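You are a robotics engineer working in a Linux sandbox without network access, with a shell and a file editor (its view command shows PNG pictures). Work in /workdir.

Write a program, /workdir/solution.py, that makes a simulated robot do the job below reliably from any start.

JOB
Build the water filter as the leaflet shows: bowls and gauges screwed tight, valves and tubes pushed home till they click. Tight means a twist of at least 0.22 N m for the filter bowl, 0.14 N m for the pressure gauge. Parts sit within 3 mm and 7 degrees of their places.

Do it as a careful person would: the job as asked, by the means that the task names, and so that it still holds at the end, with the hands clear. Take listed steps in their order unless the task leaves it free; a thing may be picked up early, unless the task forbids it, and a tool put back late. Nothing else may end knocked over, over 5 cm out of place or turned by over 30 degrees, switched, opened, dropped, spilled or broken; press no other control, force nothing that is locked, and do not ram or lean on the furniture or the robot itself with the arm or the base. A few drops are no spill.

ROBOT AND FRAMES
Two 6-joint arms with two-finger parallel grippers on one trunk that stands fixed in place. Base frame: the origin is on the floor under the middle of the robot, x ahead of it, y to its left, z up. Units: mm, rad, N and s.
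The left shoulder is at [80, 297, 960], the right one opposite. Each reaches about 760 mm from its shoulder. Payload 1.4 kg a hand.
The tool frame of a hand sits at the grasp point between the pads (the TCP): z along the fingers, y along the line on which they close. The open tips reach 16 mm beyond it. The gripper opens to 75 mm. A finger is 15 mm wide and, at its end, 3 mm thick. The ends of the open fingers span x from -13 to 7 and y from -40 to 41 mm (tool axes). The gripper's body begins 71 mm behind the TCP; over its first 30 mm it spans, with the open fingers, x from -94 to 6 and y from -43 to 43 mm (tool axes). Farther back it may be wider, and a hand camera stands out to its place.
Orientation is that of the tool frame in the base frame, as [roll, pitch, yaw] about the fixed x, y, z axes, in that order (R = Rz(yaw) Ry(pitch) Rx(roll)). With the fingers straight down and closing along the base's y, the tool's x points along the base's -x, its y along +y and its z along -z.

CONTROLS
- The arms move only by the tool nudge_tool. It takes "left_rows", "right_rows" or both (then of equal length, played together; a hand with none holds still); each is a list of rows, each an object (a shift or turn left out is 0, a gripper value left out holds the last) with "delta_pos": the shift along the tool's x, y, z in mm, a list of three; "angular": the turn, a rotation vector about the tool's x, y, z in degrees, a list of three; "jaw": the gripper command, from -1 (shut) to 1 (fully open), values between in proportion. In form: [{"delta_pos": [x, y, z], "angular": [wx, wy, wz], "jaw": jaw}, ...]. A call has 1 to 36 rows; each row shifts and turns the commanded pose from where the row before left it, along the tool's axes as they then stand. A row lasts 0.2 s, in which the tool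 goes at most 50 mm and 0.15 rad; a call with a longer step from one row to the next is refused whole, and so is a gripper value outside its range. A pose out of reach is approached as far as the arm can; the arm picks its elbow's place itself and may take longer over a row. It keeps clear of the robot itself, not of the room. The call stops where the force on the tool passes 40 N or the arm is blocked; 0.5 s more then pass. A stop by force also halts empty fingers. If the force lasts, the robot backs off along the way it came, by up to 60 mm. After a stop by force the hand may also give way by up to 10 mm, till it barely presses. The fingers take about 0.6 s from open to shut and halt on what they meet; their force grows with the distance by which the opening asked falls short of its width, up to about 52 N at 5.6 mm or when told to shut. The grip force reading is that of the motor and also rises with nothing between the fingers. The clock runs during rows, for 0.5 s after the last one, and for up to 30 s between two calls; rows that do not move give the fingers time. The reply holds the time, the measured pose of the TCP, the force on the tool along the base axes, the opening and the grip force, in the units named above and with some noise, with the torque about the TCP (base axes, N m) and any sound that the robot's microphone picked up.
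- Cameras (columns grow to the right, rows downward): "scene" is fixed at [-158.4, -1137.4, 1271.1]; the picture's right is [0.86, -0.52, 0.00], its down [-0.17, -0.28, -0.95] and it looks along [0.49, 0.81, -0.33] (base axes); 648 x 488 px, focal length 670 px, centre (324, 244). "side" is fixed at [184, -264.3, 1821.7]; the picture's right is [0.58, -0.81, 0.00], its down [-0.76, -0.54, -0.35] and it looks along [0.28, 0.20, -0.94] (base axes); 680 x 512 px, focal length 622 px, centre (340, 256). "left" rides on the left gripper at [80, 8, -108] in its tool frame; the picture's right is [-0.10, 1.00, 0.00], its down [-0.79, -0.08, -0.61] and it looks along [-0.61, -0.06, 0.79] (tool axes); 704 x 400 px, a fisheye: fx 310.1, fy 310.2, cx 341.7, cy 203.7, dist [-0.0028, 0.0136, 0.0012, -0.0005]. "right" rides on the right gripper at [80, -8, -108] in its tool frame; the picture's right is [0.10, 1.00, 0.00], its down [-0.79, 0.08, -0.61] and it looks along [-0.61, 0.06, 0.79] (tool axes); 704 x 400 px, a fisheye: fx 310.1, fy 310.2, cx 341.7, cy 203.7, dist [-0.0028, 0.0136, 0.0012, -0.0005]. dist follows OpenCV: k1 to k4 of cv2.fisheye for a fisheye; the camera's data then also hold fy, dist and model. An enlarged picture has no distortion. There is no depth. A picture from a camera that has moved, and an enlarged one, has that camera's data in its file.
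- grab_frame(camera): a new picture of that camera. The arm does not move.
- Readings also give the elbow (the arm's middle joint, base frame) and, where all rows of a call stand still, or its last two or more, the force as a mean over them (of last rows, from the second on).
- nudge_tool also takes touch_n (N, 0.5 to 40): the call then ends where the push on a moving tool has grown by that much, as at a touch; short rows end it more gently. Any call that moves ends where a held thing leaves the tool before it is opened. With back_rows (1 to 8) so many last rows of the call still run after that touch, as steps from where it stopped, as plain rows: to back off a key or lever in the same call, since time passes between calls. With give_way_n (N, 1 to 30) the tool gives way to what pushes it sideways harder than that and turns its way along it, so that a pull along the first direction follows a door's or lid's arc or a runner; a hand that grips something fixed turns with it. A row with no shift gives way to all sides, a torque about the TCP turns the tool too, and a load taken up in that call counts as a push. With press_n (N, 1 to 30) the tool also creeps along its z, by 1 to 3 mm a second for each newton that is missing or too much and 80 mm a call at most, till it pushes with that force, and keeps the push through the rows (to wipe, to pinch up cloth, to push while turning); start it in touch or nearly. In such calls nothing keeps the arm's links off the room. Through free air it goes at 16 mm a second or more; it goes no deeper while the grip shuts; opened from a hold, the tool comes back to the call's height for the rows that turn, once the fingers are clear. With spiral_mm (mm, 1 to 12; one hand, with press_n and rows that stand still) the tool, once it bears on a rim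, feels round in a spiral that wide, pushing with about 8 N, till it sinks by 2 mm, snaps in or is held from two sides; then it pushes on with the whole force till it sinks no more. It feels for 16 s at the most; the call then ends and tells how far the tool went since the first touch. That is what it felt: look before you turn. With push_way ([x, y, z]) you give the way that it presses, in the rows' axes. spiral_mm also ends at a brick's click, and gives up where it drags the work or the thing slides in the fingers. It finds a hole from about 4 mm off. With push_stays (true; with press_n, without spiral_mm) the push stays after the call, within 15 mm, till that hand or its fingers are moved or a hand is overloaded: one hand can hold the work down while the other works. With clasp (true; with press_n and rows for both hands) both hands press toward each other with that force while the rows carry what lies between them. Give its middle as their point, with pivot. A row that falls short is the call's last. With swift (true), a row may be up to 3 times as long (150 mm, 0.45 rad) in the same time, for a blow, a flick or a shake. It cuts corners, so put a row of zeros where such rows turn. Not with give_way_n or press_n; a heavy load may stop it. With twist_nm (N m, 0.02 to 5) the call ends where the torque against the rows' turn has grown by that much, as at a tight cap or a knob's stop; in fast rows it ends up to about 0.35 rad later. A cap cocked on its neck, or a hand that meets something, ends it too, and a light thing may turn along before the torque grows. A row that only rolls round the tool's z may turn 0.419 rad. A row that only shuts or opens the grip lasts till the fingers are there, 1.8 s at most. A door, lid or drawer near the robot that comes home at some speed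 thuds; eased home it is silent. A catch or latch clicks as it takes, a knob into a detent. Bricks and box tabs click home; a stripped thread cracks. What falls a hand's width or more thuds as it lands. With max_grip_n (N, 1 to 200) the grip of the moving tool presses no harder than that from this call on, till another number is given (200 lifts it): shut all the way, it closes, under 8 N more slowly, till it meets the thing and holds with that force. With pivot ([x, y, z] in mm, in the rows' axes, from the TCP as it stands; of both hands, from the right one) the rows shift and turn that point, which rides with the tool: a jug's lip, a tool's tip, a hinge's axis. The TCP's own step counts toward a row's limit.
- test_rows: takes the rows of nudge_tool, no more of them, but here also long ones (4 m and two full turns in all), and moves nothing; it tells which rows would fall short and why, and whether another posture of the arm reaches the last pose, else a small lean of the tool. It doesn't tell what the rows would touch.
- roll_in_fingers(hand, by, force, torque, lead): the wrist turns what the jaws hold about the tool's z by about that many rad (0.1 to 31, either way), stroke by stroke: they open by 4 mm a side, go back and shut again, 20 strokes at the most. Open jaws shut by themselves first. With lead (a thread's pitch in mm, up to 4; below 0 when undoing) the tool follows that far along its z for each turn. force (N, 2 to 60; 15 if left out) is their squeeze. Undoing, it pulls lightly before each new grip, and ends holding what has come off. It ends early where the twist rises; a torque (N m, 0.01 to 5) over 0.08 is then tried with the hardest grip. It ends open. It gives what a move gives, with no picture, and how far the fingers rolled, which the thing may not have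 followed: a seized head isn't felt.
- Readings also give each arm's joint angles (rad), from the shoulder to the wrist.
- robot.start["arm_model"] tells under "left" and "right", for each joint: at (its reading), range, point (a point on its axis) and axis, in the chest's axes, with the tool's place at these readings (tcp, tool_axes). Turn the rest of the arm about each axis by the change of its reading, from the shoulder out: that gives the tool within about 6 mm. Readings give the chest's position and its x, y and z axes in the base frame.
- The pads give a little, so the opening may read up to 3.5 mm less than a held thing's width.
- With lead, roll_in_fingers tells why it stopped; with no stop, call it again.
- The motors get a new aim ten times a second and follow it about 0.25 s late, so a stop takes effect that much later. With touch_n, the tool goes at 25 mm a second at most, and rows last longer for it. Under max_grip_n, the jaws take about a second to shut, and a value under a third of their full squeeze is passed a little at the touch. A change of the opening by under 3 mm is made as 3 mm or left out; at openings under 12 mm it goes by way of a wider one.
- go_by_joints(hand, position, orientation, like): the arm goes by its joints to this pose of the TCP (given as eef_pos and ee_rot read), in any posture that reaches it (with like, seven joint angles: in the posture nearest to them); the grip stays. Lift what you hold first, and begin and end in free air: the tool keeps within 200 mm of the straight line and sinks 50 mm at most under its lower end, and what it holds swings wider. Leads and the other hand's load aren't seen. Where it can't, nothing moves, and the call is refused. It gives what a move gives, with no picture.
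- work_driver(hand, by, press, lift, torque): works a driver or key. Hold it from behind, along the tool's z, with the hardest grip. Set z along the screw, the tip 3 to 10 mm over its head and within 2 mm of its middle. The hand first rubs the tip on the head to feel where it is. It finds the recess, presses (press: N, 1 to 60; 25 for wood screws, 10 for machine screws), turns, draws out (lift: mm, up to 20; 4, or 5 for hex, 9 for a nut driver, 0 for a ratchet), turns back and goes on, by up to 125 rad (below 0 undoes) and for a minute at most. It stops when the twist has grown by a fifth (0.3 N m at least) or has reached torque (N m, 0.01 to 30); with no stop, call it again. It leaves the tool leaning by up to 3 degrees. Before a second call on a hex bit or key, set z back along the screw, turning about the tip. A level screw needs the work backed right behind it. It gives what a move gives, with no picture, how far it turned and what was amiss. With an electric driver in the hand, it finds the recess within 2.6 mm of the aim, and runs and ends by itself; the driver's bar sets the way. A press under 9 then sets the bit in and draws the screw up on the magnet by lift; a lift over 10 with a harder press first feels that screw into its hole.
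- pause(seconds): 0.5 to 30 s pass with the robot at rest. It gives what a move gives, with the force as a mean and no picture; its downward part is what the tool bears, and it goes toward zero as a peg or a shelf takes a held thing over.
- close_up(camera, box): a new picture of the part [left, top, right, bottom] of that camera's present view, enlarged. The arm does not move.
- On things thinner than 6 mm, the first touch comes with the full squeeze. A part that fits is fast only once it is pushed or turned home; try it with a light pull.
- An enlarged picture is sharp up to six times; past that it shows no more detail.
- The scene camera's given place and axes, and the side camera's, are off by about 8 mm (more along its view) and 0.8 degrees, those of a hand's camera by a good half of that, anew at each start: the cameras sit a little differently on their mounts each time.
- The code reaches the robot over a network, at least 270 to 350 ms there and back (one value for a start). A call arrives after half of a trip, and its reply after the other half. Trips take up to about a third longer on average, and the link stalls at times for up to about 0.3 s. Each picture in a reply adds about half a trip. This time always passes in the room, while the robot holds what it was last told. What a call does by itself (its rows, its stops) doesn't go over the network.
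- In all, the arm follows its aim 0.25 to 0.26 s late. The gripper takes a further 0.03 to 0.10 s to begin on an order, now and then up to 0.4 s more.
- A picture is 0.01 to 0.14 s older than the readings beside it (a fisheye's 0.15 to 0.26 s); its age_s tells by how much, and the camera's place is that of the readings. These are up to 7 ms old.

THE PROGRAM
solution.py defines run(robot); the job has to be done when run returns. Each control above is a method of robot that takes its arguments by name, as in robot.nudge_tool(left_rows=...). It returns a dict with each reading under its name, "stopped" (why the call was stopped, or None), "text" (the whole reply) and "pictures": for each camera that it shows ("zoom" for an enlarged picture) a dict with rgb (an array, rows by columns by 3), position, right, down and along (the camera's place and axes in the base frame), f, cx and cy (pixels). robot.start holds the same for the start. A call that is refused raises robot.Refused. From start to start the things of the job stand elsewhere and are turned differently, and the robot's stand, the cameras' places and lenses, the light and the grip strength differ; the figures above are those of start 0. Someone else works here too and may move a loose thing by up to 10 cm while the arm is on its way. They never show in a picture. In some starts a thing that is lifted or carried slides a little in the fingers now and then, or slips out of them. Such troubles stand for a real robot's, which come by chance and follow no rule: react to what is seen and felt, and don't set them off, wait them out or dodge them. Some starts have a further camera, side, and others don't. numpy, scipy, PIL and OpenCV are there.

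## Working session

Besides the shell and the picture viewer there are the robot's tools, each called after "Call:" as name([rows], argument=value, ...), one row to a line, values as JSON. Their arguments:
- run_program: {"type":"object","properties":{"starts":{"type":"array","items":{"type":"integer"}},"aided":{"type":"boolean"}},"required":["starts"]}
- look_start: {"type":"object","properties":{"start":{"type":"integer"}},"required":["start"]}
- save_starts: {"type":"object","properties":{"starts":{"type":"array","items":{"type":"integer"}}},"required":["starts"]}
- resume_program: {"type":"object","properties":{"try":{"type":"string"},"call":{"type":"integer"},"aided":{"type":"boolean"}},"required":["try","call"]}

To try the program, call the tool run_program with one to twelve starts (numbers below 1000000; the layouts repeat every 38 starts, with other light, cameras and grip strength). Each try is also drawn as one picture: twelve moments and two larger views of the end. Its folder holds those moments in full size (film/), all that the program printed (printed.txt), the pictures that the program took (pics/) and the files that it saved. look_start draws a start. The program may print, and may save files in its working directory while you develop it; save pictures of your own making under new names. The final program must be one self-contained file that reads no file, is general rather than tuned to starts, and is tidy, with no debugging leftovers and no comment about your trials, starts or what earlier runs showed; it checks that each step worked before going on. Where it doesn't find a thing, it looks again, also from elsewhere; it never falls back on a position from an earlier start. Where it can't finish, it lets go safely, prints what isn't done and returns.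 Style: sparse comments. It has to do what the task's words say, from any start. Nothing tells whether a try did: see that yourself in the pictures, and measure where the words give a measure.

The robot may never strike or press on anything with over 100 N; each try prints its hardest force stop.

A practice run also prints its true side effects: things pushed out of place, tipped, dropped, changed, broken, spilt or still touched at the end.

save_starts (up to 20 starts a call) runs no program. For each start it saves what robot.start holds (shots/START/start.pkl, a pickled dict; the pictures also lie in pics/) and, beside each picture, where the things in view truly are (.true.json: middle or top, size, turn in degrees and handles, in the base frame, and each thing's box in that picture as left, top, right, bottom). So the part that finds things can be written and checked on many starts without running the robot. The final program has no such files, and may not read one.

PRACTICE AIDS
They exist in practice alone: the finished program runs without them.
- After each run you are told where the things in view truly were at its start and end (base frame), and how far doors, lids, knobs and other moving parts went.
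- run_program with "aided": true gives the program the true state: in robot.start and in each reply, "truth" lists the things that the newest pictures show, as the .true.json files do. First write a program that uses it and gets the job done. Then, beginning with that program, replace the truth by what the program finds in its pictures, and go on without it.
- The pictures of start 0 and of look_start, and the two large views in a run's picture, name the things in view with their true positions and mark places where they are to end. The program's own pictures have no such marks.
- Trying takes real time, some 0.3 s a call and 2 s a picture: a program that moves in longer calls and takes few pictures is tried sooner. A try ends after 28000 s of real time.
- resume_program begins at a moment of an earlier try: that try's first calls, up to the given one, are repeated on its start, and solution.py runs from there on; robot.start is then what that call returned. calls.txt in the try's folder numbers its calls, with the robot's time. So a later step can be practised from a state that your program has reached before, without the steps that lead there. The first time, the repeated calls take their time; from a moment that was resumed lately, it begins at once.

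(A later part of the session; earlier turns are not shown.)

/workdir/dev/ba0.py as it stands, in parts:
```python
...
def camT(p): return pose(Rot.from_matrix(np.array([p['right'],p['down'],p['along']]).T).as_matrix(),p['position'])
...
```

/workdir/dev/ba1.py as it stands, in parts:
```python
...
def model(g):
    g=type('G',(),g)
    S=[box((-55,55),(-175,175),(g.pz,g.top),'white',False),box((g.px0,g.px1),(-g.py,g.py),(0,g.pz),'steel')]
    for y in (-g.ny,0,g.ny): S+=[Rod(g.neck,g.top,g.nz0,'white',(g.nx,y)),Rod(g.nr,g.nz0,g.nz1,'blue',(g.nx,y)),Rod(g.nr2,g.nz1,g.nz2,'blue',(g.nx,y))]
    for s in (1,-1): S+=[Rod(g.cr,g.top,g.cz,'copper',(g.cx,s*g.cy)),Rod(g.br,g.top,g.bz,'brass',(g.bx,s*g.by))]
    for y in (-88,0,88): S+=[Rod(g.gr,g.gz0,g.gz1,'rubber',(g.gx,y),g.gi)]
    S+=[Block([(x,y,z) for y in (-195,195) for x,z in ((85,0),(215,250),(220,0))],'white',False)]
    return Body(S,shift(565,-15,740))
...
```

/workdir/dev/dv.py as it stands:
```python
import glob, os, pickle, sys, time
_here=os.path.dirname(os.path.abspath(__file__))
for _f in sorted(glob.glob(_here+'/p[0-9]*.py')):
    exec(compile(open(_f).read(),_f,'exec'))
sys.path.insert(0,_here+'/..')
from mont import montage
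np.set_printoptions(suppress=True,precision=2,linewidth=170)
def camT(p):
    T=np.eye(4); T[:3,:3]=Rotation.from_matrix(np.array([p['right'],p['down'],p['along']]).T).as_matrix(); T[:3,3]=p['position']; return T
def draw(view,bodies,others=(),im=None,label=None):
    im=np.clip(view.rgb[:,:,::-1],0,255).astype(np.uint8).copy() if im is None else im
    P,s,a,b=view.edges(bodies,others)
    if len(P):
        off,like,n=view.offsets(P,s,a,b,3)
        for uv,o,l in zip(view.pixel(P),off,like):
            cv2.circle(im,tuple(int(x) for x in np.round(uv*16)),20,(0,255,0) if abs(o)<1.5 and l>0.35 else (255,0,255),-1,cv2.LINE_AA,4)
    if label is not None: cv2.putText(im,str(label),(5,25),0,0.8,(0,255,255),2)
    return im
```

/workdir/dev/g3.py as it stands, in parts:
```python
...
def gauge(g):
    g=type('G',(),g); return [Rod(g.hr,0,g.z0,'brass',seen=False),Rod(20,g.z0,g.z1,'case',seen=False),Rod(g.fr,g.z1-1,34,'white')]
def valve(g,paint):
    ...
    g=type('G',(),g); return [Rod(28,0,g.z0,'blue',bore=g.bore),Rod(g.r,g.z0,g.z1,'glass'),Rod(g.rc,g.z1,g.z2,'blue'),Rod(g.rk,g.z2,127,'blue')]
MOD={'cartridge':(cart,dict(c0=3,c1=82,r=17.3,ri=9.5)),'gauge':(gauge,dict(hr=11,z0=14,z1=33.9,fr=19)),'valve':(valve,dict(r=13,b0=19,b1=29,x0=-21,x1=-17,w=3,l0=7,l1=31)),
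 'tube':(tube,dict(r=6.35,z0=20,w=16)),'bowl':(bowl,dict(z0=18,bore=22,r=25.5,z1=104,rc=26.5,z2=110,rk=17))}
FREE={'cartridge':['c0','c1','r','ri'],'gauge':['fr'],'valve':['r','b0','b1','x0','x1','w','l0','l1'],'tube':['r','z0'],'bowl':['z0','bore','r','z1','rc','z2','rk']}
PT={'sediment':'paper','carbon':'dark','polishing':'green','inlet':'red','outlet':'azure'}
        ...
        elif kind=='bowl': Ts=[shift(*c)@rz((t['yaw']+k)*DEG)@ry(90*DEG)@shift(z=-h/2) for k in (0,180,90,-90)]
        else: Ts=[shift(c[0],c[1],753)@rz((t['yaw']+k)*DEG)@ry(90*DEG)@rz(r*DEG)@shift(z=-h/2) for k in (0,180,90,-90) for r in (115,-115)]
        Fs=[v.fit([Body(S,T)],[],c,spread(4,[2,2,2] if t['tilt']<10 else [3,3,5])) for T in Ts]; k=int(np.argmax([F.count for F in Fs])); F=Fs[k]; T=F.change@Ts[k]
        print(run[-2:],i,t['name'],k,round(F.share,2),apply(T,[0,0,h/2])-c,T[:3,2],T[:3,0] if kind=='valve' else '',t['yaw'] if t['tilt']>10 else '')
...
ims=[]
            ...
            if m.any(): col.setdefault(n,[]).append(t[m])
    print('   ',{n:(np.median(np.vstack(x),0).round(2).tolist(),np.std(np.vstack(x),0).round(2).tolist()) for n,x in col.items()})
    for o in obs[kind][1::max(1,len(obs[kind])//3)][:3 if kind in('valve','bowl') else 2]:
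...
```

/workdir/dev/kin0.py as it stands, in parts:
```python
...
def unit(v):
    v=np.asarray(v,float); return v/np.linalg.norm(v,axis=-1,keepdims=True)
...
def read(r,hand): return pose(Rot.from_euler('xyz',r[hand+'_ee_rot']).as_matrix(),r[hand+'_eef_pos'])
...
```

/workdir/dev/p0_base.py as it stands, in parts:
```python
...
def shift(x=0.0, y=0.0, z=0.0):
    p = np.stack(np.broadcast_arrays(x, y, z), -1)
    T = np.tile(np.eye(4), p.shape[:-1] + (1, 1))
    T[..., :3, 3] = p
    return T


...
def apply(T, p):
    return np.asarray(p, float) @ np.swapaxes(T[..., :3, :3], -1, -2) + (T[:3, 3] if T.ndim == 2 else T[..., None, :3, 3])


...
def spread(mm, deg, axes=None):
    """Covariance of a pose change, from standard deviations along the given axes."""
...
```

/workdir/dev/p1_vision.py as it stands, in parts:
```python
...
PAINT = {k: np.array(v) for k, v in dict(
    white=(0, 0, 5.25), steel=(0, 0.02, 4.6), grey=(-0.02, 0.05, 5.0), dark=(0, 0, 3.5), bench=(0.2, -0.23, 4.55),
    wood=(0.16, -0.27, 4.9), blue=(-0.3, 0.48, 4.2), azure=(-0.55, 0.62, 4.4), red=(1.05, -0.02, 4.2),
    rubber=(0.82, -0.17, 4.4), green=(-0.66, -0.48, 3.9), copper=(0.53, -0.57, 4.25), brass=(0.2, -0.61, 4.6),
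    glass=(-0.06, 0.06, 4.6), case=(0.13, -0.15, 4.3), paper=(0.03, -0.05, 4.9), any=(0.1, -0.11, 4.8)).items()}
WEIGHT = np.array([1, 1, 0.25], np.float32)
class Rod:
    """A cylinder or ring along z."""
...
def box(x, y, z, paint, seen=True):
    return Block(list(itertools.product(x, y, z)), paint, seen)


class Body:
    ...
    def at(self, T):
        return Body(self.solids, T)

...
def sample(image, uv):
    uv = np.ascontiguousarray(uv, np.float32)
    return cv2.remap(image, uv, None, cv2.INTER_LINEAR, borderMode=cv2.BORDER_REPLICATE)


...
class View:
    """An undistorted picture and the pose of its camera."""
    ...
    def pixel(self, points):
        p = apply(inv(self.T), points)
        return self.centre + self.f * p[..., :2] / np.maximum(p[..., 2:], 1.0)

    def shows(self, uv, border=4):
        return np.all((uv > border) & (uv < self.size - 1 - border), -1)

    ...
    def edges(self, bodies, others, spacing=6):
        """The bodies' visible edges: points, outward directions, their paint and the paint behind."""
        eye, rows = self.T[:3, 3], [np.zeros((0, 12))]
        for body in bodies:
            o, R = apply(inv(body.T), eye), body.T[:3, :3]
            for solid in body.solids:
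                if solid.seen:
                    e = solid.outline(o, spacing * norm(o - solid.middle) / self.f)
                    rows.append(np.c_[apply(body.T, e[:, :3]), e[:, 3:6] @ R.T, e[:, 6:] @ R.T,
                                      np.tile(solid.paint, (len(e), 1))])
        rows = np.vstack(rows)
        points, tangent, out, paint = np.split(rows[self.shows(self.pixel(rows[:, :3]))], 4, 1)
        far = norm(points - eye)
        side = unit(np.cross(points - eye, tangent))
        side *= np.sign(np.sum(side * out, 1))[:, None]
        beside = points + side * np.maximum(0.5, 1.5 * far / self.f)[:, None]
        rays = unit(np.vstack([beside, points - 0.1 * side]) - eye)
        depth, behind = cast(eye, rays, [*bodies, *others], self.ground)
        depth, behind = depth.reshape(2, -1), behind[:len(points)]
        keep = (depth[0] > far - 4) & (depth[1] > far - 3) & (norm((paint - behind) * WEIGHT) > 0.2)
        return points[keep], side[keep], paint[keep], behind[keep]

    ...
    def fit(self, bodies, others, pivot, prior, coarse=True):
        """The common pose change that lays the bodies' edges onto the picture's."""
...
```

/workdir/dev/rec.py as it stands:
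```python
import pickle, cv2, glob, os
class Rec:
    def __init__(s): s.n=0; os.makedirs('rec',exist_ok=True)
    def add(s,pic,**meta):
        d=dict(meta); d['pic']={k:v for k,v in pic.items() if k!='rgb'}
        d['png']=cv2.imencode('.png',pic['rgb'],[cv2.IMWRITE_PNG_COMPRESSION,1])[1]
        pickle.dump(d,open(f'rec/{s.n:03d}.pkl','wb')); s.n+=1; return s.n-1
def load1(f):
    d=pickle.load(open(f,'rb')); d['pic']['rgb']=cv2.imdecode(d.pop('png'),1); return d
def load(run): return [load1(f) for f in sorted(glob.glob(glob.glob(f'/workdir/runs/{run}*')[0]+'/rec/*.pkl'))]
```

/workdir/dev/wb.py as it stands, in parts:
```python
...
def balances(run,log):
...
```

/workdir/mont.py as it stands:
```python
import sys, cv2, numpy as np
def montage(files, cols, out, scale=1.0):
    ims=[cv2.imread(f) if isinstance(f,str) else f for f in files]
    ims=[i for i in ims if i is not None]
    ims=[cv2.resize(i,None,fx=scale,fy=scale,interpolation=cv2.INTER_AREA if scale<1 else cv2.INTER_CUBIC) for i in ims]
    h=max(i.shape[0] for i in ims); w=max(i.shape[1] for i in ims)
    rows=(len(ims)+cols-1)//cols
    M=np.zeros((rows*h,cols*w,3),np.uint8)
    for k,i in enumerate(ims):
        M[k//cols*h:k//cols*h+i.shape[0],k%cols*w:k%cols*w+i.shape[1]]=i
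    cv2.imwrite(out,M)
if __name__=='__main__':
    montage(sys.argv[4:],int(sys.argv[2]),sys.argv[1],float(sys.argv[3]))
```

View /tmp/m.png

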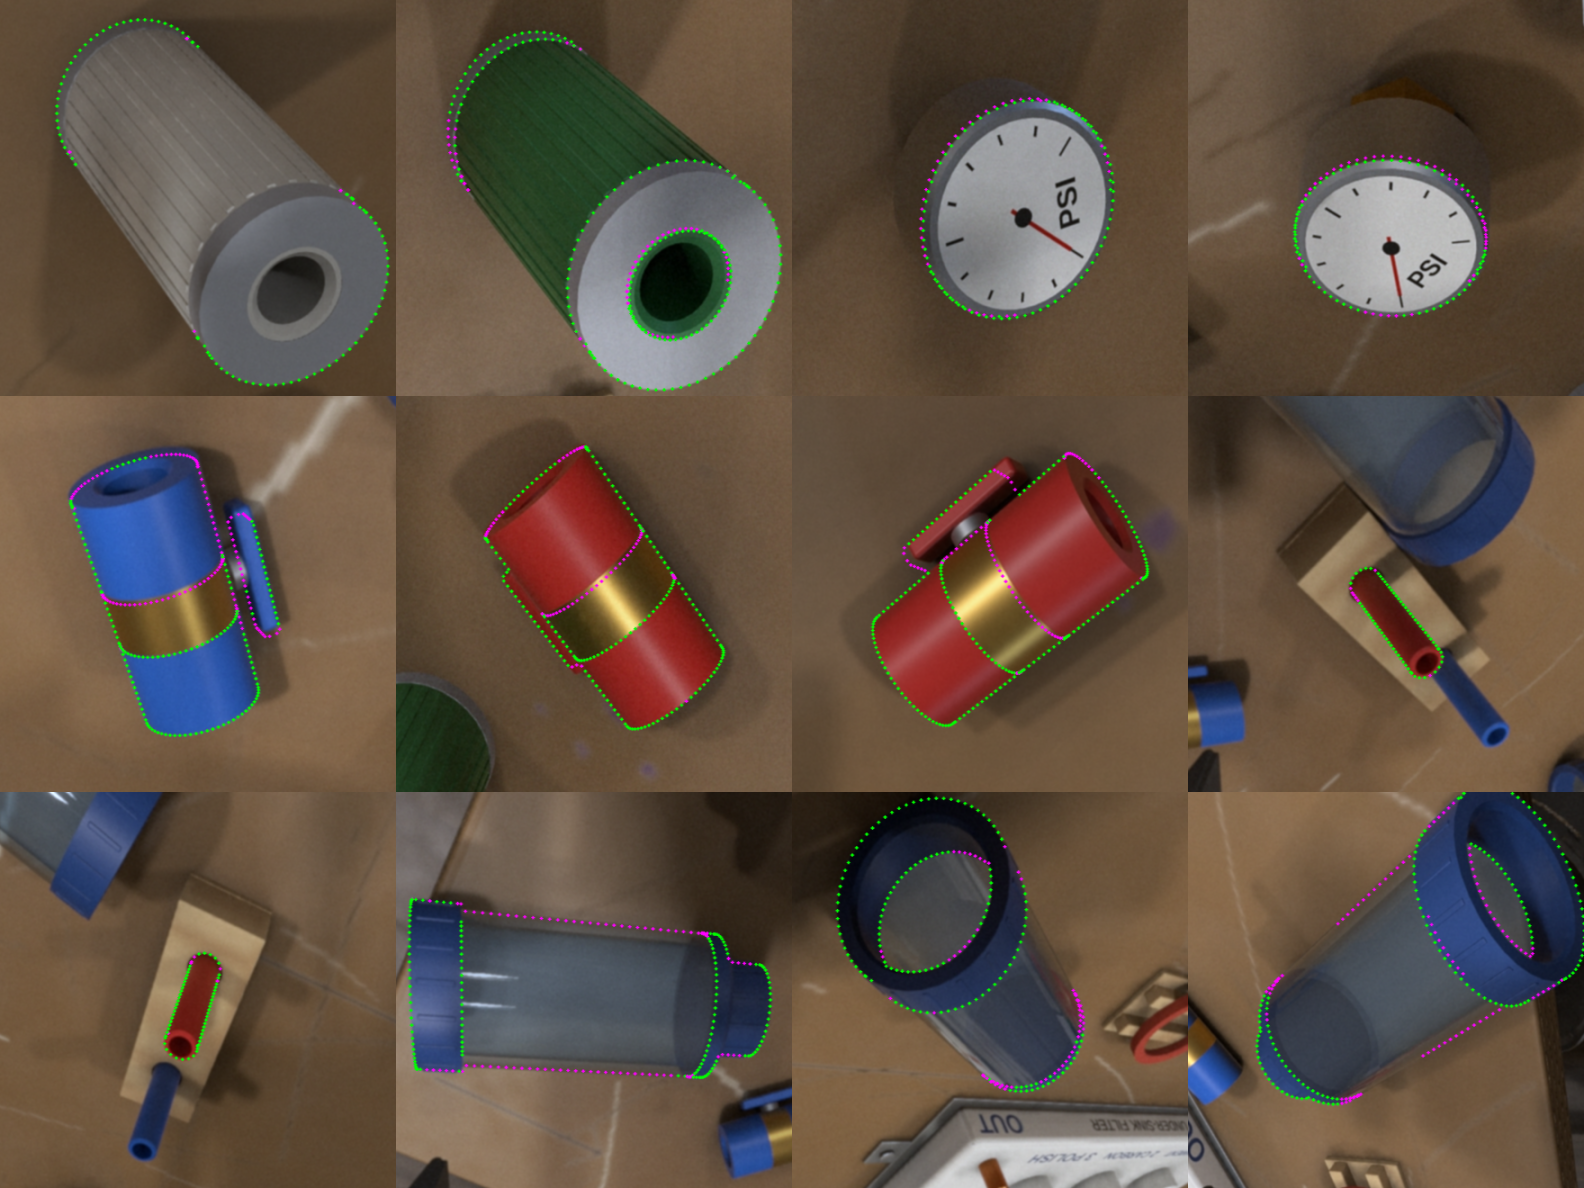

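```bash
cd /workdir/dev; sed -i 's/points - 0.1 \* side\]) - eye)/points - 0.002 * side]) - eye)/' p1_vision.py
sed -i "s/blue=(-0.3, 0.48, 4.2), azure=(-0.55, 0.62, 4.4), red=(1.05, -0.02, 4.2)/blue=(-0.25, 0.45, 4.15), azure=(-0.42, 0.6, 4.35), red=(1.05, -0.15, 4.1)/; s/glass=(-0.06, 0.06, 4.6)/glass=(-0.04, 0.08, 4.35)/; s/grey=(-0.02, 0.05, 5.0)/grey=(-0.01, 0.04, 4.9)/; s/paper=(0.03, -0.05, 4.9)/paper=(0.03, -0.04, 4.8)/; s/case=(0.13, -0.15, 4.3)/case=(0.04, -0.04, 4.3)/" p1_vision.py
python3 - <<'EOF'
s=open('g3.py').read()
s=s.replace("Rod(20,g.z0,g.z1,'case',seen=False),Rod(g.fr,g.z1-1,34,'white')]","Rod(20,g.z0,g.z1,'case',seen=False),Rod(g.fr,33.9,34,'white'),Rod(g.hub,34,34.5,'dark')]").replace("z1=33.9,fr=19","z1=33.9,fr=17.7,hub=1.8").replace("'gauge':['fr']","'gauge':['fr','hub']")
s=s.replace("for k in (0,180,90,-90) for r in (115,-115)]","for k in (90,) for r in (118,)]").replace("z0=18,bore=22,r=25.5,z1=104,rc=26.5,z2=110","z0=16,bore=22,r=22.7,z1=103,rc=26,z2=108").replace("c0=3,c1=82,r=17.3,ri=9.5","c0=5,c1=80,r=17.5,ri=8.7")
s=s.replace("{n:(np.median(np.vstack(x),0).round(2).tolist(),np.std(np.vstack(x),0).round(2).tolist())","{n:str(np.median(np.vstack(x),0))").replace("spread(4,[2,2,2]","spread(6,[2,2,2]")
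open('g3.py','w').write(s)
EOF
python3 g3.py > /tmp/o.txt; awk '{print $6}' /tmp/o.txt | head -78 | tr '\n' ' '; tail -10 /tmp/o.txt
cat > g4.py <<'EOF'
from geo import *
import rec, wb
def rack(g):
    g=type('G',(),g); return [box((g.x0,g.x1),(-g.y,g.y),(0,g.z),'wood')]+[Rod(28,12,18,'rubber',(0,y),22) for y in (-88,0,88)]
log=rec.load('006_start40'); M=shift(*log[0]['M'][:2],740); ims=[]
import ba1
for i in (64,65):
    e=log[i]; v=View(e['pic'],camT(e['pic'])); Mb=ba1.model({**ba1.G,'nx':8.5,'cx':-32.7,'bx':29.2,'bz':38,'nz0':48.3,'nz1':62.3,'gi':22}).at(M)
    F=v.fit([Mb],[],v.T[:3,3],spread(8,0.8)); v.T=inv(F.change)@v.T; print(F.share,apply(inv(M),v.T[:3,3])); im=draw(v,[Mb])
    pickle.dump((v.f,v.centre,inv(M)@v.T),open(f'/tmp/cam{i}.pkl','wb')); ims.append(im)
montage(ims,2,'/tmp/m2.png',1.0)
EOF
python3 g4.py
```

```text
0.93 0.97 0.75 0.89 0.0 0.0 0.0 0.0 0.0 0.0 0.0 0.0 0.0 0.52 0.68 0.72 0.66 0.95 0.95 0.55 0.58 0.62 0.67 0.83 0.92 0.91 0.81 0.85 0.98 0.98 0.64 0.69 0.67 0.99 0.97 0.5 0.65 0.44 0.44 0.52 0.47 0.96 0.94 0.62 0.61 0.69 0.53 0.79 0.99 0.99 0.84 0.82 0.85 0.86 0.99 1.0 0.7 0.77 0.74 0.95 0.69 0.5 0.65 0.1 0.13 0.96 0.98 0.0 0.0 0.0 0.0 0.9 0.03), '[ 0.02)} '[ 0.03), '[ {'c0': (5.79, 0.04), 'c1': (79.93, 0.03), 'r': (17.53, 0.01), 'ri': (8.75, 0.01)}
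    {'grey': '[-0.01  0.03  4.65]', 'paper': '[ 0.05 -0.06  4.71]', 'dark': '[0.02 0.02 3.56]', 'green': '[-0.48 -0.47  4.02]'}
{'fr': (17.72, 0.02), 'hub': (1.74, 0.02)}
    {'white': '[-0.    0.01  5.22]', 'dark': '[ 0.   -0.02  3.48]'}
{'r': (12.99, 0.01), 'b0': (18.39, 0.03), 'b1': (29.79, 0.03), 'x0': (-20.49, 0.04), 'x1': (-16.84, 0.04), 'w': (3.39, 0.07), 'l0': (9.92, 0.17), 'l1': (34.03, 0.17)}
    {'azure': '[-0.41  0.59  4.36]', 'brass': '[ 0.3  -0.64  4.09]', 'red': '[ 1.07 -0.17  4.04]'}
{'r': (6.24, 0.02), 'z0': (19.87, 0.22)}
    {'red': '[ 1.   -0.27  3.91]', 'azure': '[-0.14  0.43  4.2 ]'}
{'z0': (15.65, 0.04), 'bore': (22.25, 0.05), 'r': (21.96, 0.03), 'z1': (103.51, 0.06), 'rc': (25.88, 0.04), 'z2': (107.78, 0.07), 'rk': (16.86, 0.04)}
    {'blue': '[-0.16  0.41  4.12]', 'glass': '[-0.04  0.08  4.26]'}
0.6456521739130435 [-433.03  856.16  479.5 ]
0.9722814498933902 [-370.53 -131.79 1148.61]
```

View /tmp/m2.png

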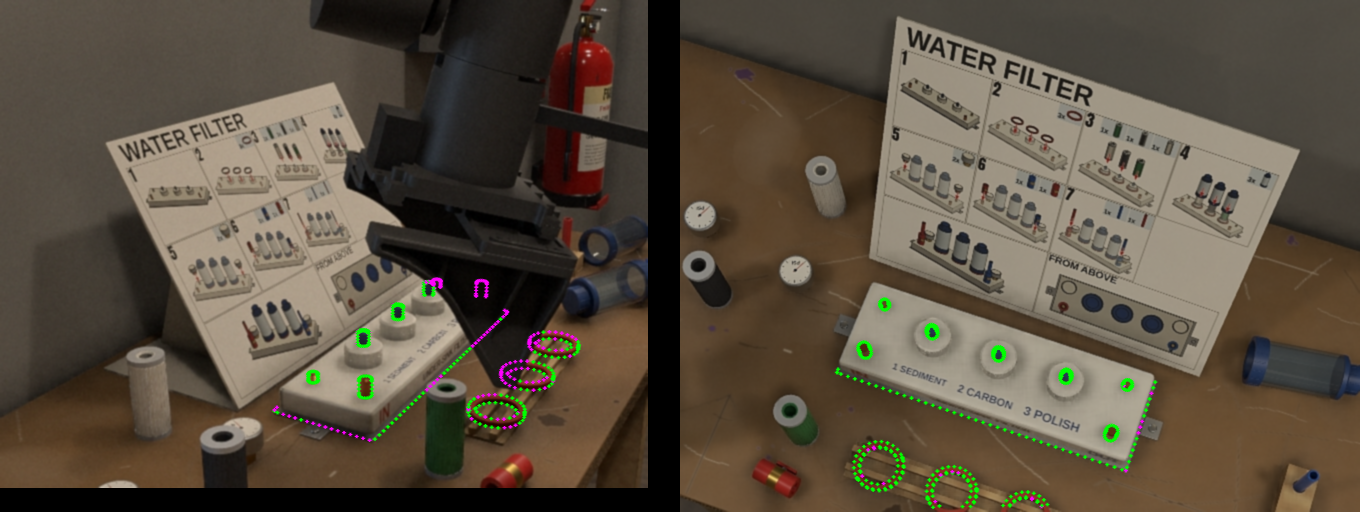

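```bash
cd /workdir/dev; cat > g5.py <<'EOF'
from dv import *
import rec, wb
def ray(c,uv): f,cc,T=c; return T[:3,3],unit(T[:3,:3]@np.r_[(np.array(uv)-cc)/f,1])
def tri(*rs):
    A=sum(np.eye(3)-np.outer(d,d) for o,d in rs); b=sum((np.eye(3)-np.outer(d,d))@o for o,d in rs); return np.linalg.solve(A,b)
a,b=[pickle.load(open(f'/tmp/cam{i}.pkl','rb')) for i in (64,65)]
for u,w in (((107,142),(217,16)),((334,83),(619,150)),((237,408),(190,259))): print(tri(ray(a,u),ray(b,w)))
def lev(c,uv,z): o,d=ray(c,uv); return o+d*(z-o[2])/d[2]
print(lev(a,(105,362),0),lev(b,(520,376),0),lev(b,(168,448),3),lev(b,(164,469),3),lev(b,(154,328),2),lev(b,(158,314),2))
# top-down rectified survey
cams=wb.cams
ims=[]
for run in ('006_start40',):
  log=rec.load(run); B=wb.balances(run,log); M=shift(*log[0]['M'][:2],740)
  xs,ys=np.meshgrid(np.arange(350,-300,-1.),np.arange(650,-650,-1.),indexing='ij')
  for z in (0,):
    out=np.zeros(xs.shape+(3,))
    for i,e in enumerate(log):
        if e['tag']=='survey':
            v=View(e['pic'],cams[run,i],B[e['hand']]); uv=v.pixel(apply(M,np.dstack([xs,ys,0*xs+z]).reshape(-1,3))).reshape(xs.shape+(2,))
            m=v.shows(uv)&(uv[...,1]<480)&(out.sum(-1)==0); out[m]=sample(v.rgb,uv)[m]
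    im=np.clip(out[:,:,::-1]*1.3,0,255).astype(np.uint8).copy()
    for x in range(-300,351,50): cv2.putText(im,str(x),(0,350-x),0,0.4,(0,255,255)); im[min(350-x,649),::6]=255
    for y in range(-600,651,50): cv2.putText(im,str(y),(650-y,640),0,0.4,(0,255,255)); im[::6,650-y]=255
    cv2.imwrite('/tmp/m2.png',im)
EOF
python3 g5.py
```

```text
[241.06 190.1  262.79]
[ 230.36 -229.31  259.89]
[ 91.36 194.22   1.77]
[289.53 180.8    0.  ] [  79.93 -226.15    0.  ] [-140.03  130.86    3.  ] [-164.72  126.      3.  ] [ -7.87 201.37   2.  ] [ 10.33 203.52   2.  ]
```

View /tmp/m2.png

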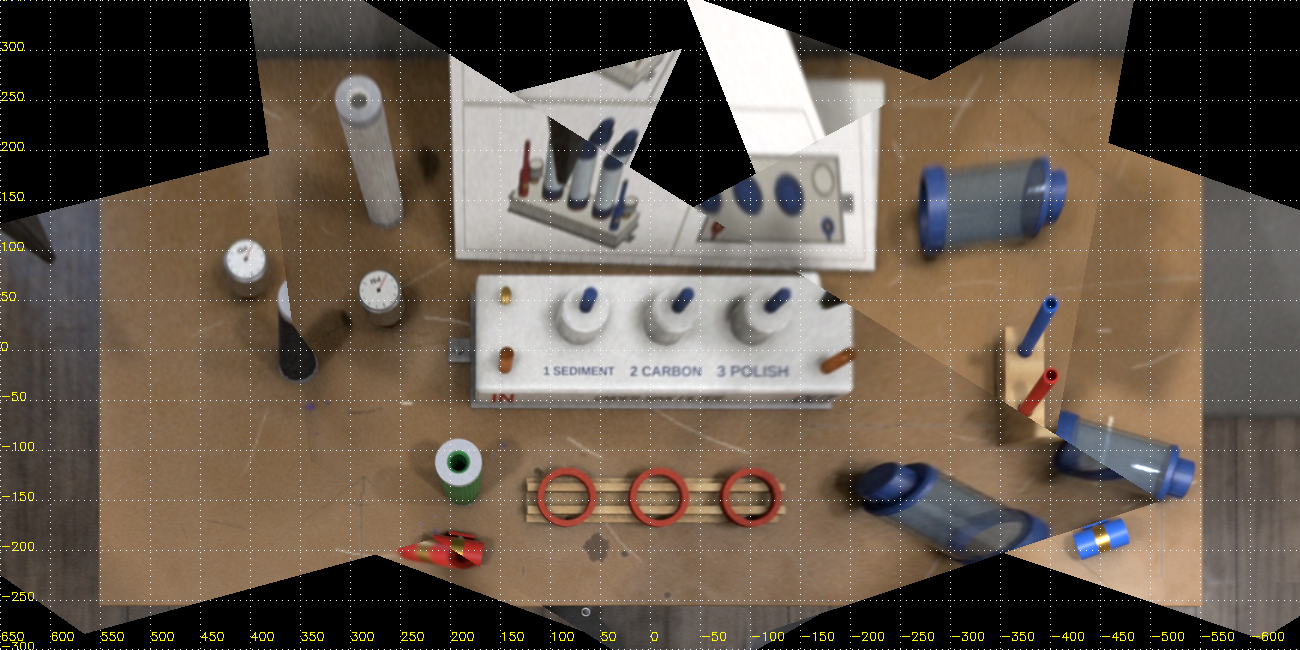

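View /tmp/m.png

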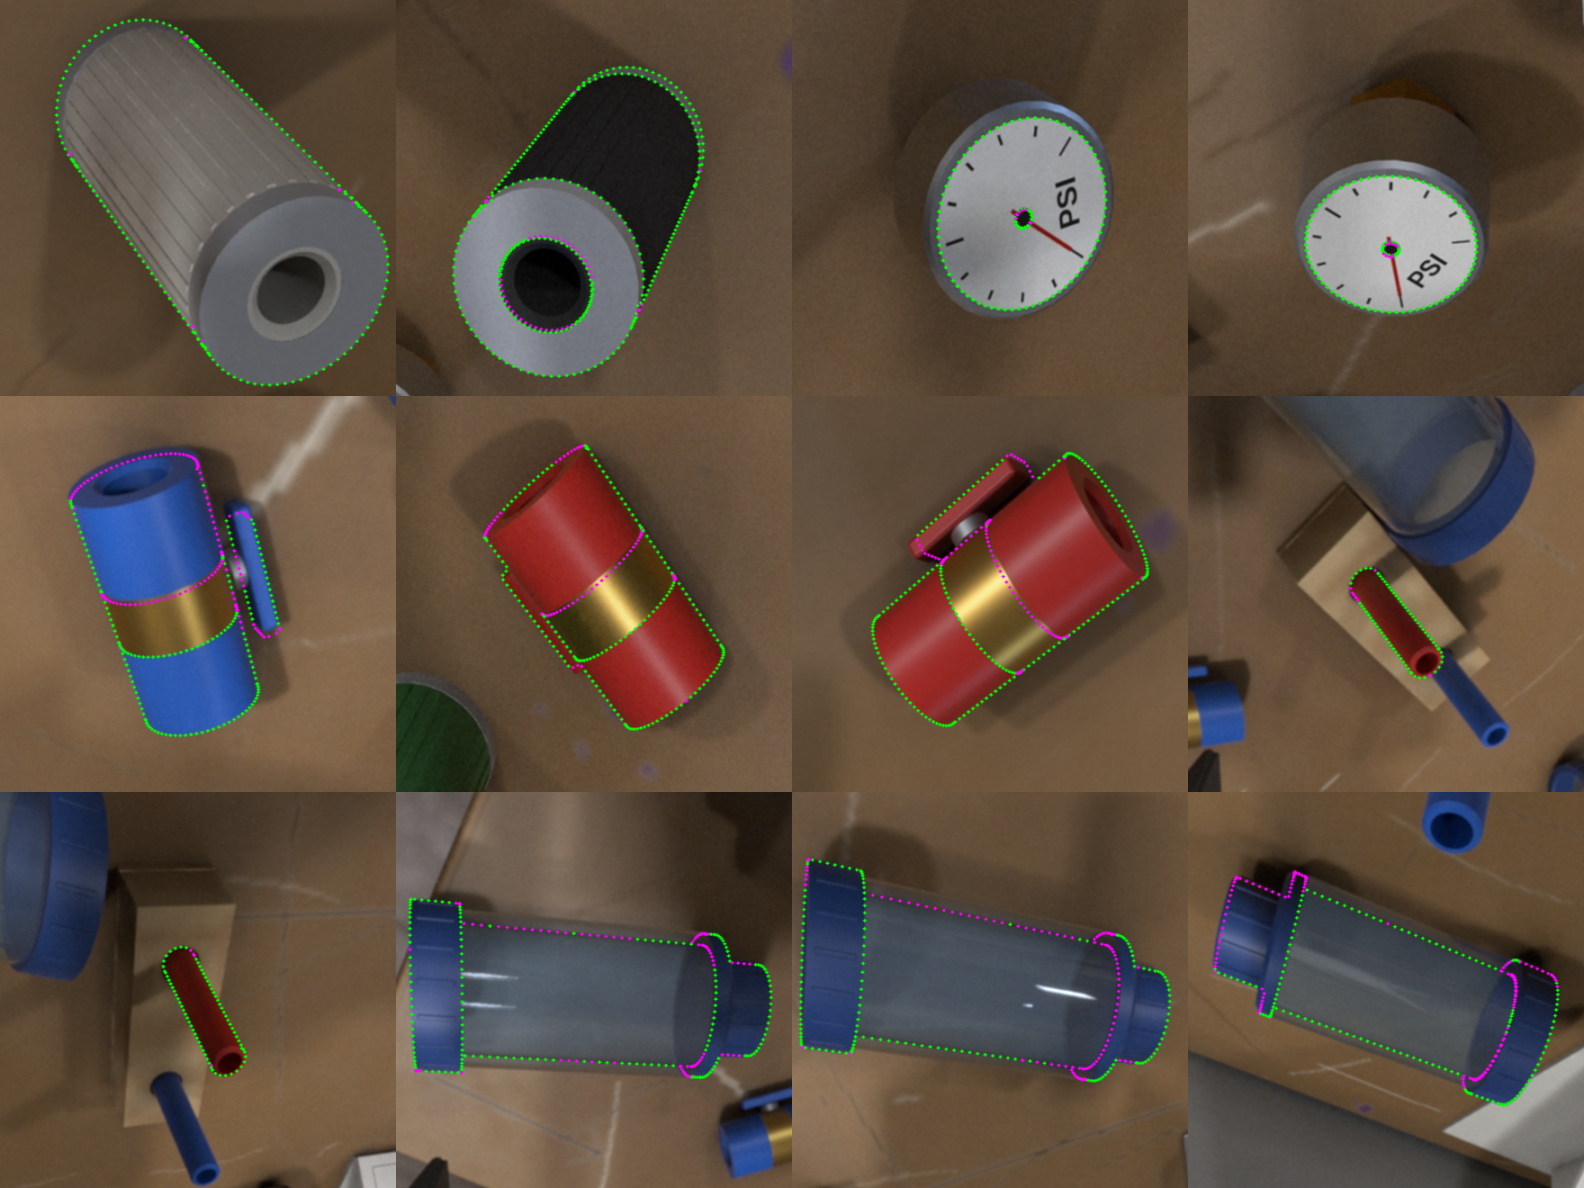

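```bash
cd /workdir; ls; ls dev runs shots; wc -l dev/*.py; cat dev/p0_base.py
```

```text
dev
lm.py
mont.py
pics
runs
shots
solution.py
start0
tab.py
dev:
__pycache__
ba0.py
ba1.py
ba2.py
c1.py
cams006.pkl
dv.py
f1.py
f2.py
g3.py
g4.py
g5.py
geo.py
kc.py
kc2.py
kc_fn.py
kin0.py
p0_base.py
p1_vision.py
rec.py
wb.py

runs:
002_start0
003_start0
004_start0
005_start0
006_start38
006_start40
006_start42

shots:
0
1
10
11
2
3
4
5
6
7
8
9
   23 dev/ba0.py
   19 dev/ba1.py
   10 dev/ba2.py
   21 dev/c1.py
   18 dev/dv.py
    8 dev/f1.py
   27 dev/f2.py
   42 dev/g3.py
   11 dev/g4.py
   25 dev/g5.py
   32 dev/geo.py
   38 dev/kc.py
   35 dev/kc2.py
   15 dev/kc_fn.py
   76 dev/kin0.py
   98 dev/p0_base.py
  276 dev/p1_vision.py
   10 dev/rec.py
   12 dev/wb.py
  796 total
"""Builds the water filter: gaskets, cartridges, bowls, gauges, valves, tubes. Units are mm, rad and N."""
import itertools

import cv2
import numpy as np
from scipy.spatial import ConvexHull
from scipy.spatial.transform import Rotation

DEG = np.pi / 180
BENCH = 740.0
X, Y, Z = np.eye(3)


class Trouble(Exception):
    """A step did not work out; the caller looks again and retries."""


# ---------------------------------------------------------------- poses

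def unit(v):
    v = np.asarray(v, float)
    return v / np.maximum(np.linalg.norm(v, axis=-1, keepdims=True), 1e-12)


def norm(v):
    return np.linalg.norm(v, axis=-1)


def wrap(a):
    return (a + np.pi) % (2 * np.pi) - np.pi


def shift(x=0.0, y=0.0, z=0.0):
    p = np.stack(np.broadcast_arrays(x, y, z), -1)
    T = np.tile(np.eye(4), p.shape[:-1] + (1, 1))
    T[..., :3, 3] = p
    return T


def turn(axis, a):
    a = np.asarray(a, float)
    i, j = (axis + 1) % 3, (axis + 2) % 3
    T = np.tile(np.eye(4), a.shape + (1, 1))
    T[..., i, i] = T[..., j, j] = np.cos(a)
    T[..., j, i], T[..., i, j] = np.sin(a), -np.sin(a)
    return T


def rx(a):
    return turn(0, a)


def ry(a):
    return turn(1, a)


def rz(a):
    return turn(2, a)


def inv(T):
    return np.linalg.inv(T)


def apply(T, p):
    return np.asarray(p, float) @ np.swapaxes(T[..., :3, :3], -1, -2) + (T[:3, 3] if T.ndim == 2 else T[..., None, :3, 3])


def motion(d, pivot=(0, 0, 0)):
    """The pose change of a shift d[:3] and a rotation vector d[3:] about the pivot."""
    T = np.eye(4)
    T[:3, :3] = Rotation.from_rotvec(d[3:]).as_matrix()
    T[:3, 3] = d[:3] + np.asarray(pivot, float) - T[:3, :3] @ pivot
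    return T


def between(A, B):
    """Shift and rotation vector, in outer axes, that take pose A to pose B."""
    return np.r_[B[:3, 3] - A[:3, 3], Rotation.from_matrix(B[:3, :3] @ A[:3, :3].T).as_rotvec()]


def moved(T, d):
    return motion(np.asarray(d, float), T[:3, 3]) @ T


def spread(mm, deg, axes=None):
    """Covariance of a pose change, from standard deviations along the given axes."""
    S = np.diag(np.r_[np.broadcast_to(mm, 3), np.broadcast_to(deg, 3) * DEG] ** 2.0)
    if axes is None:
        return S
    B = np.kron(np.eye(2), axes[:3, :3])
    return B @ S @ B.T


def grid(*axes):
    return [a.ravel() for a in np.meshgrid(*axes, indexing='ij')]
```

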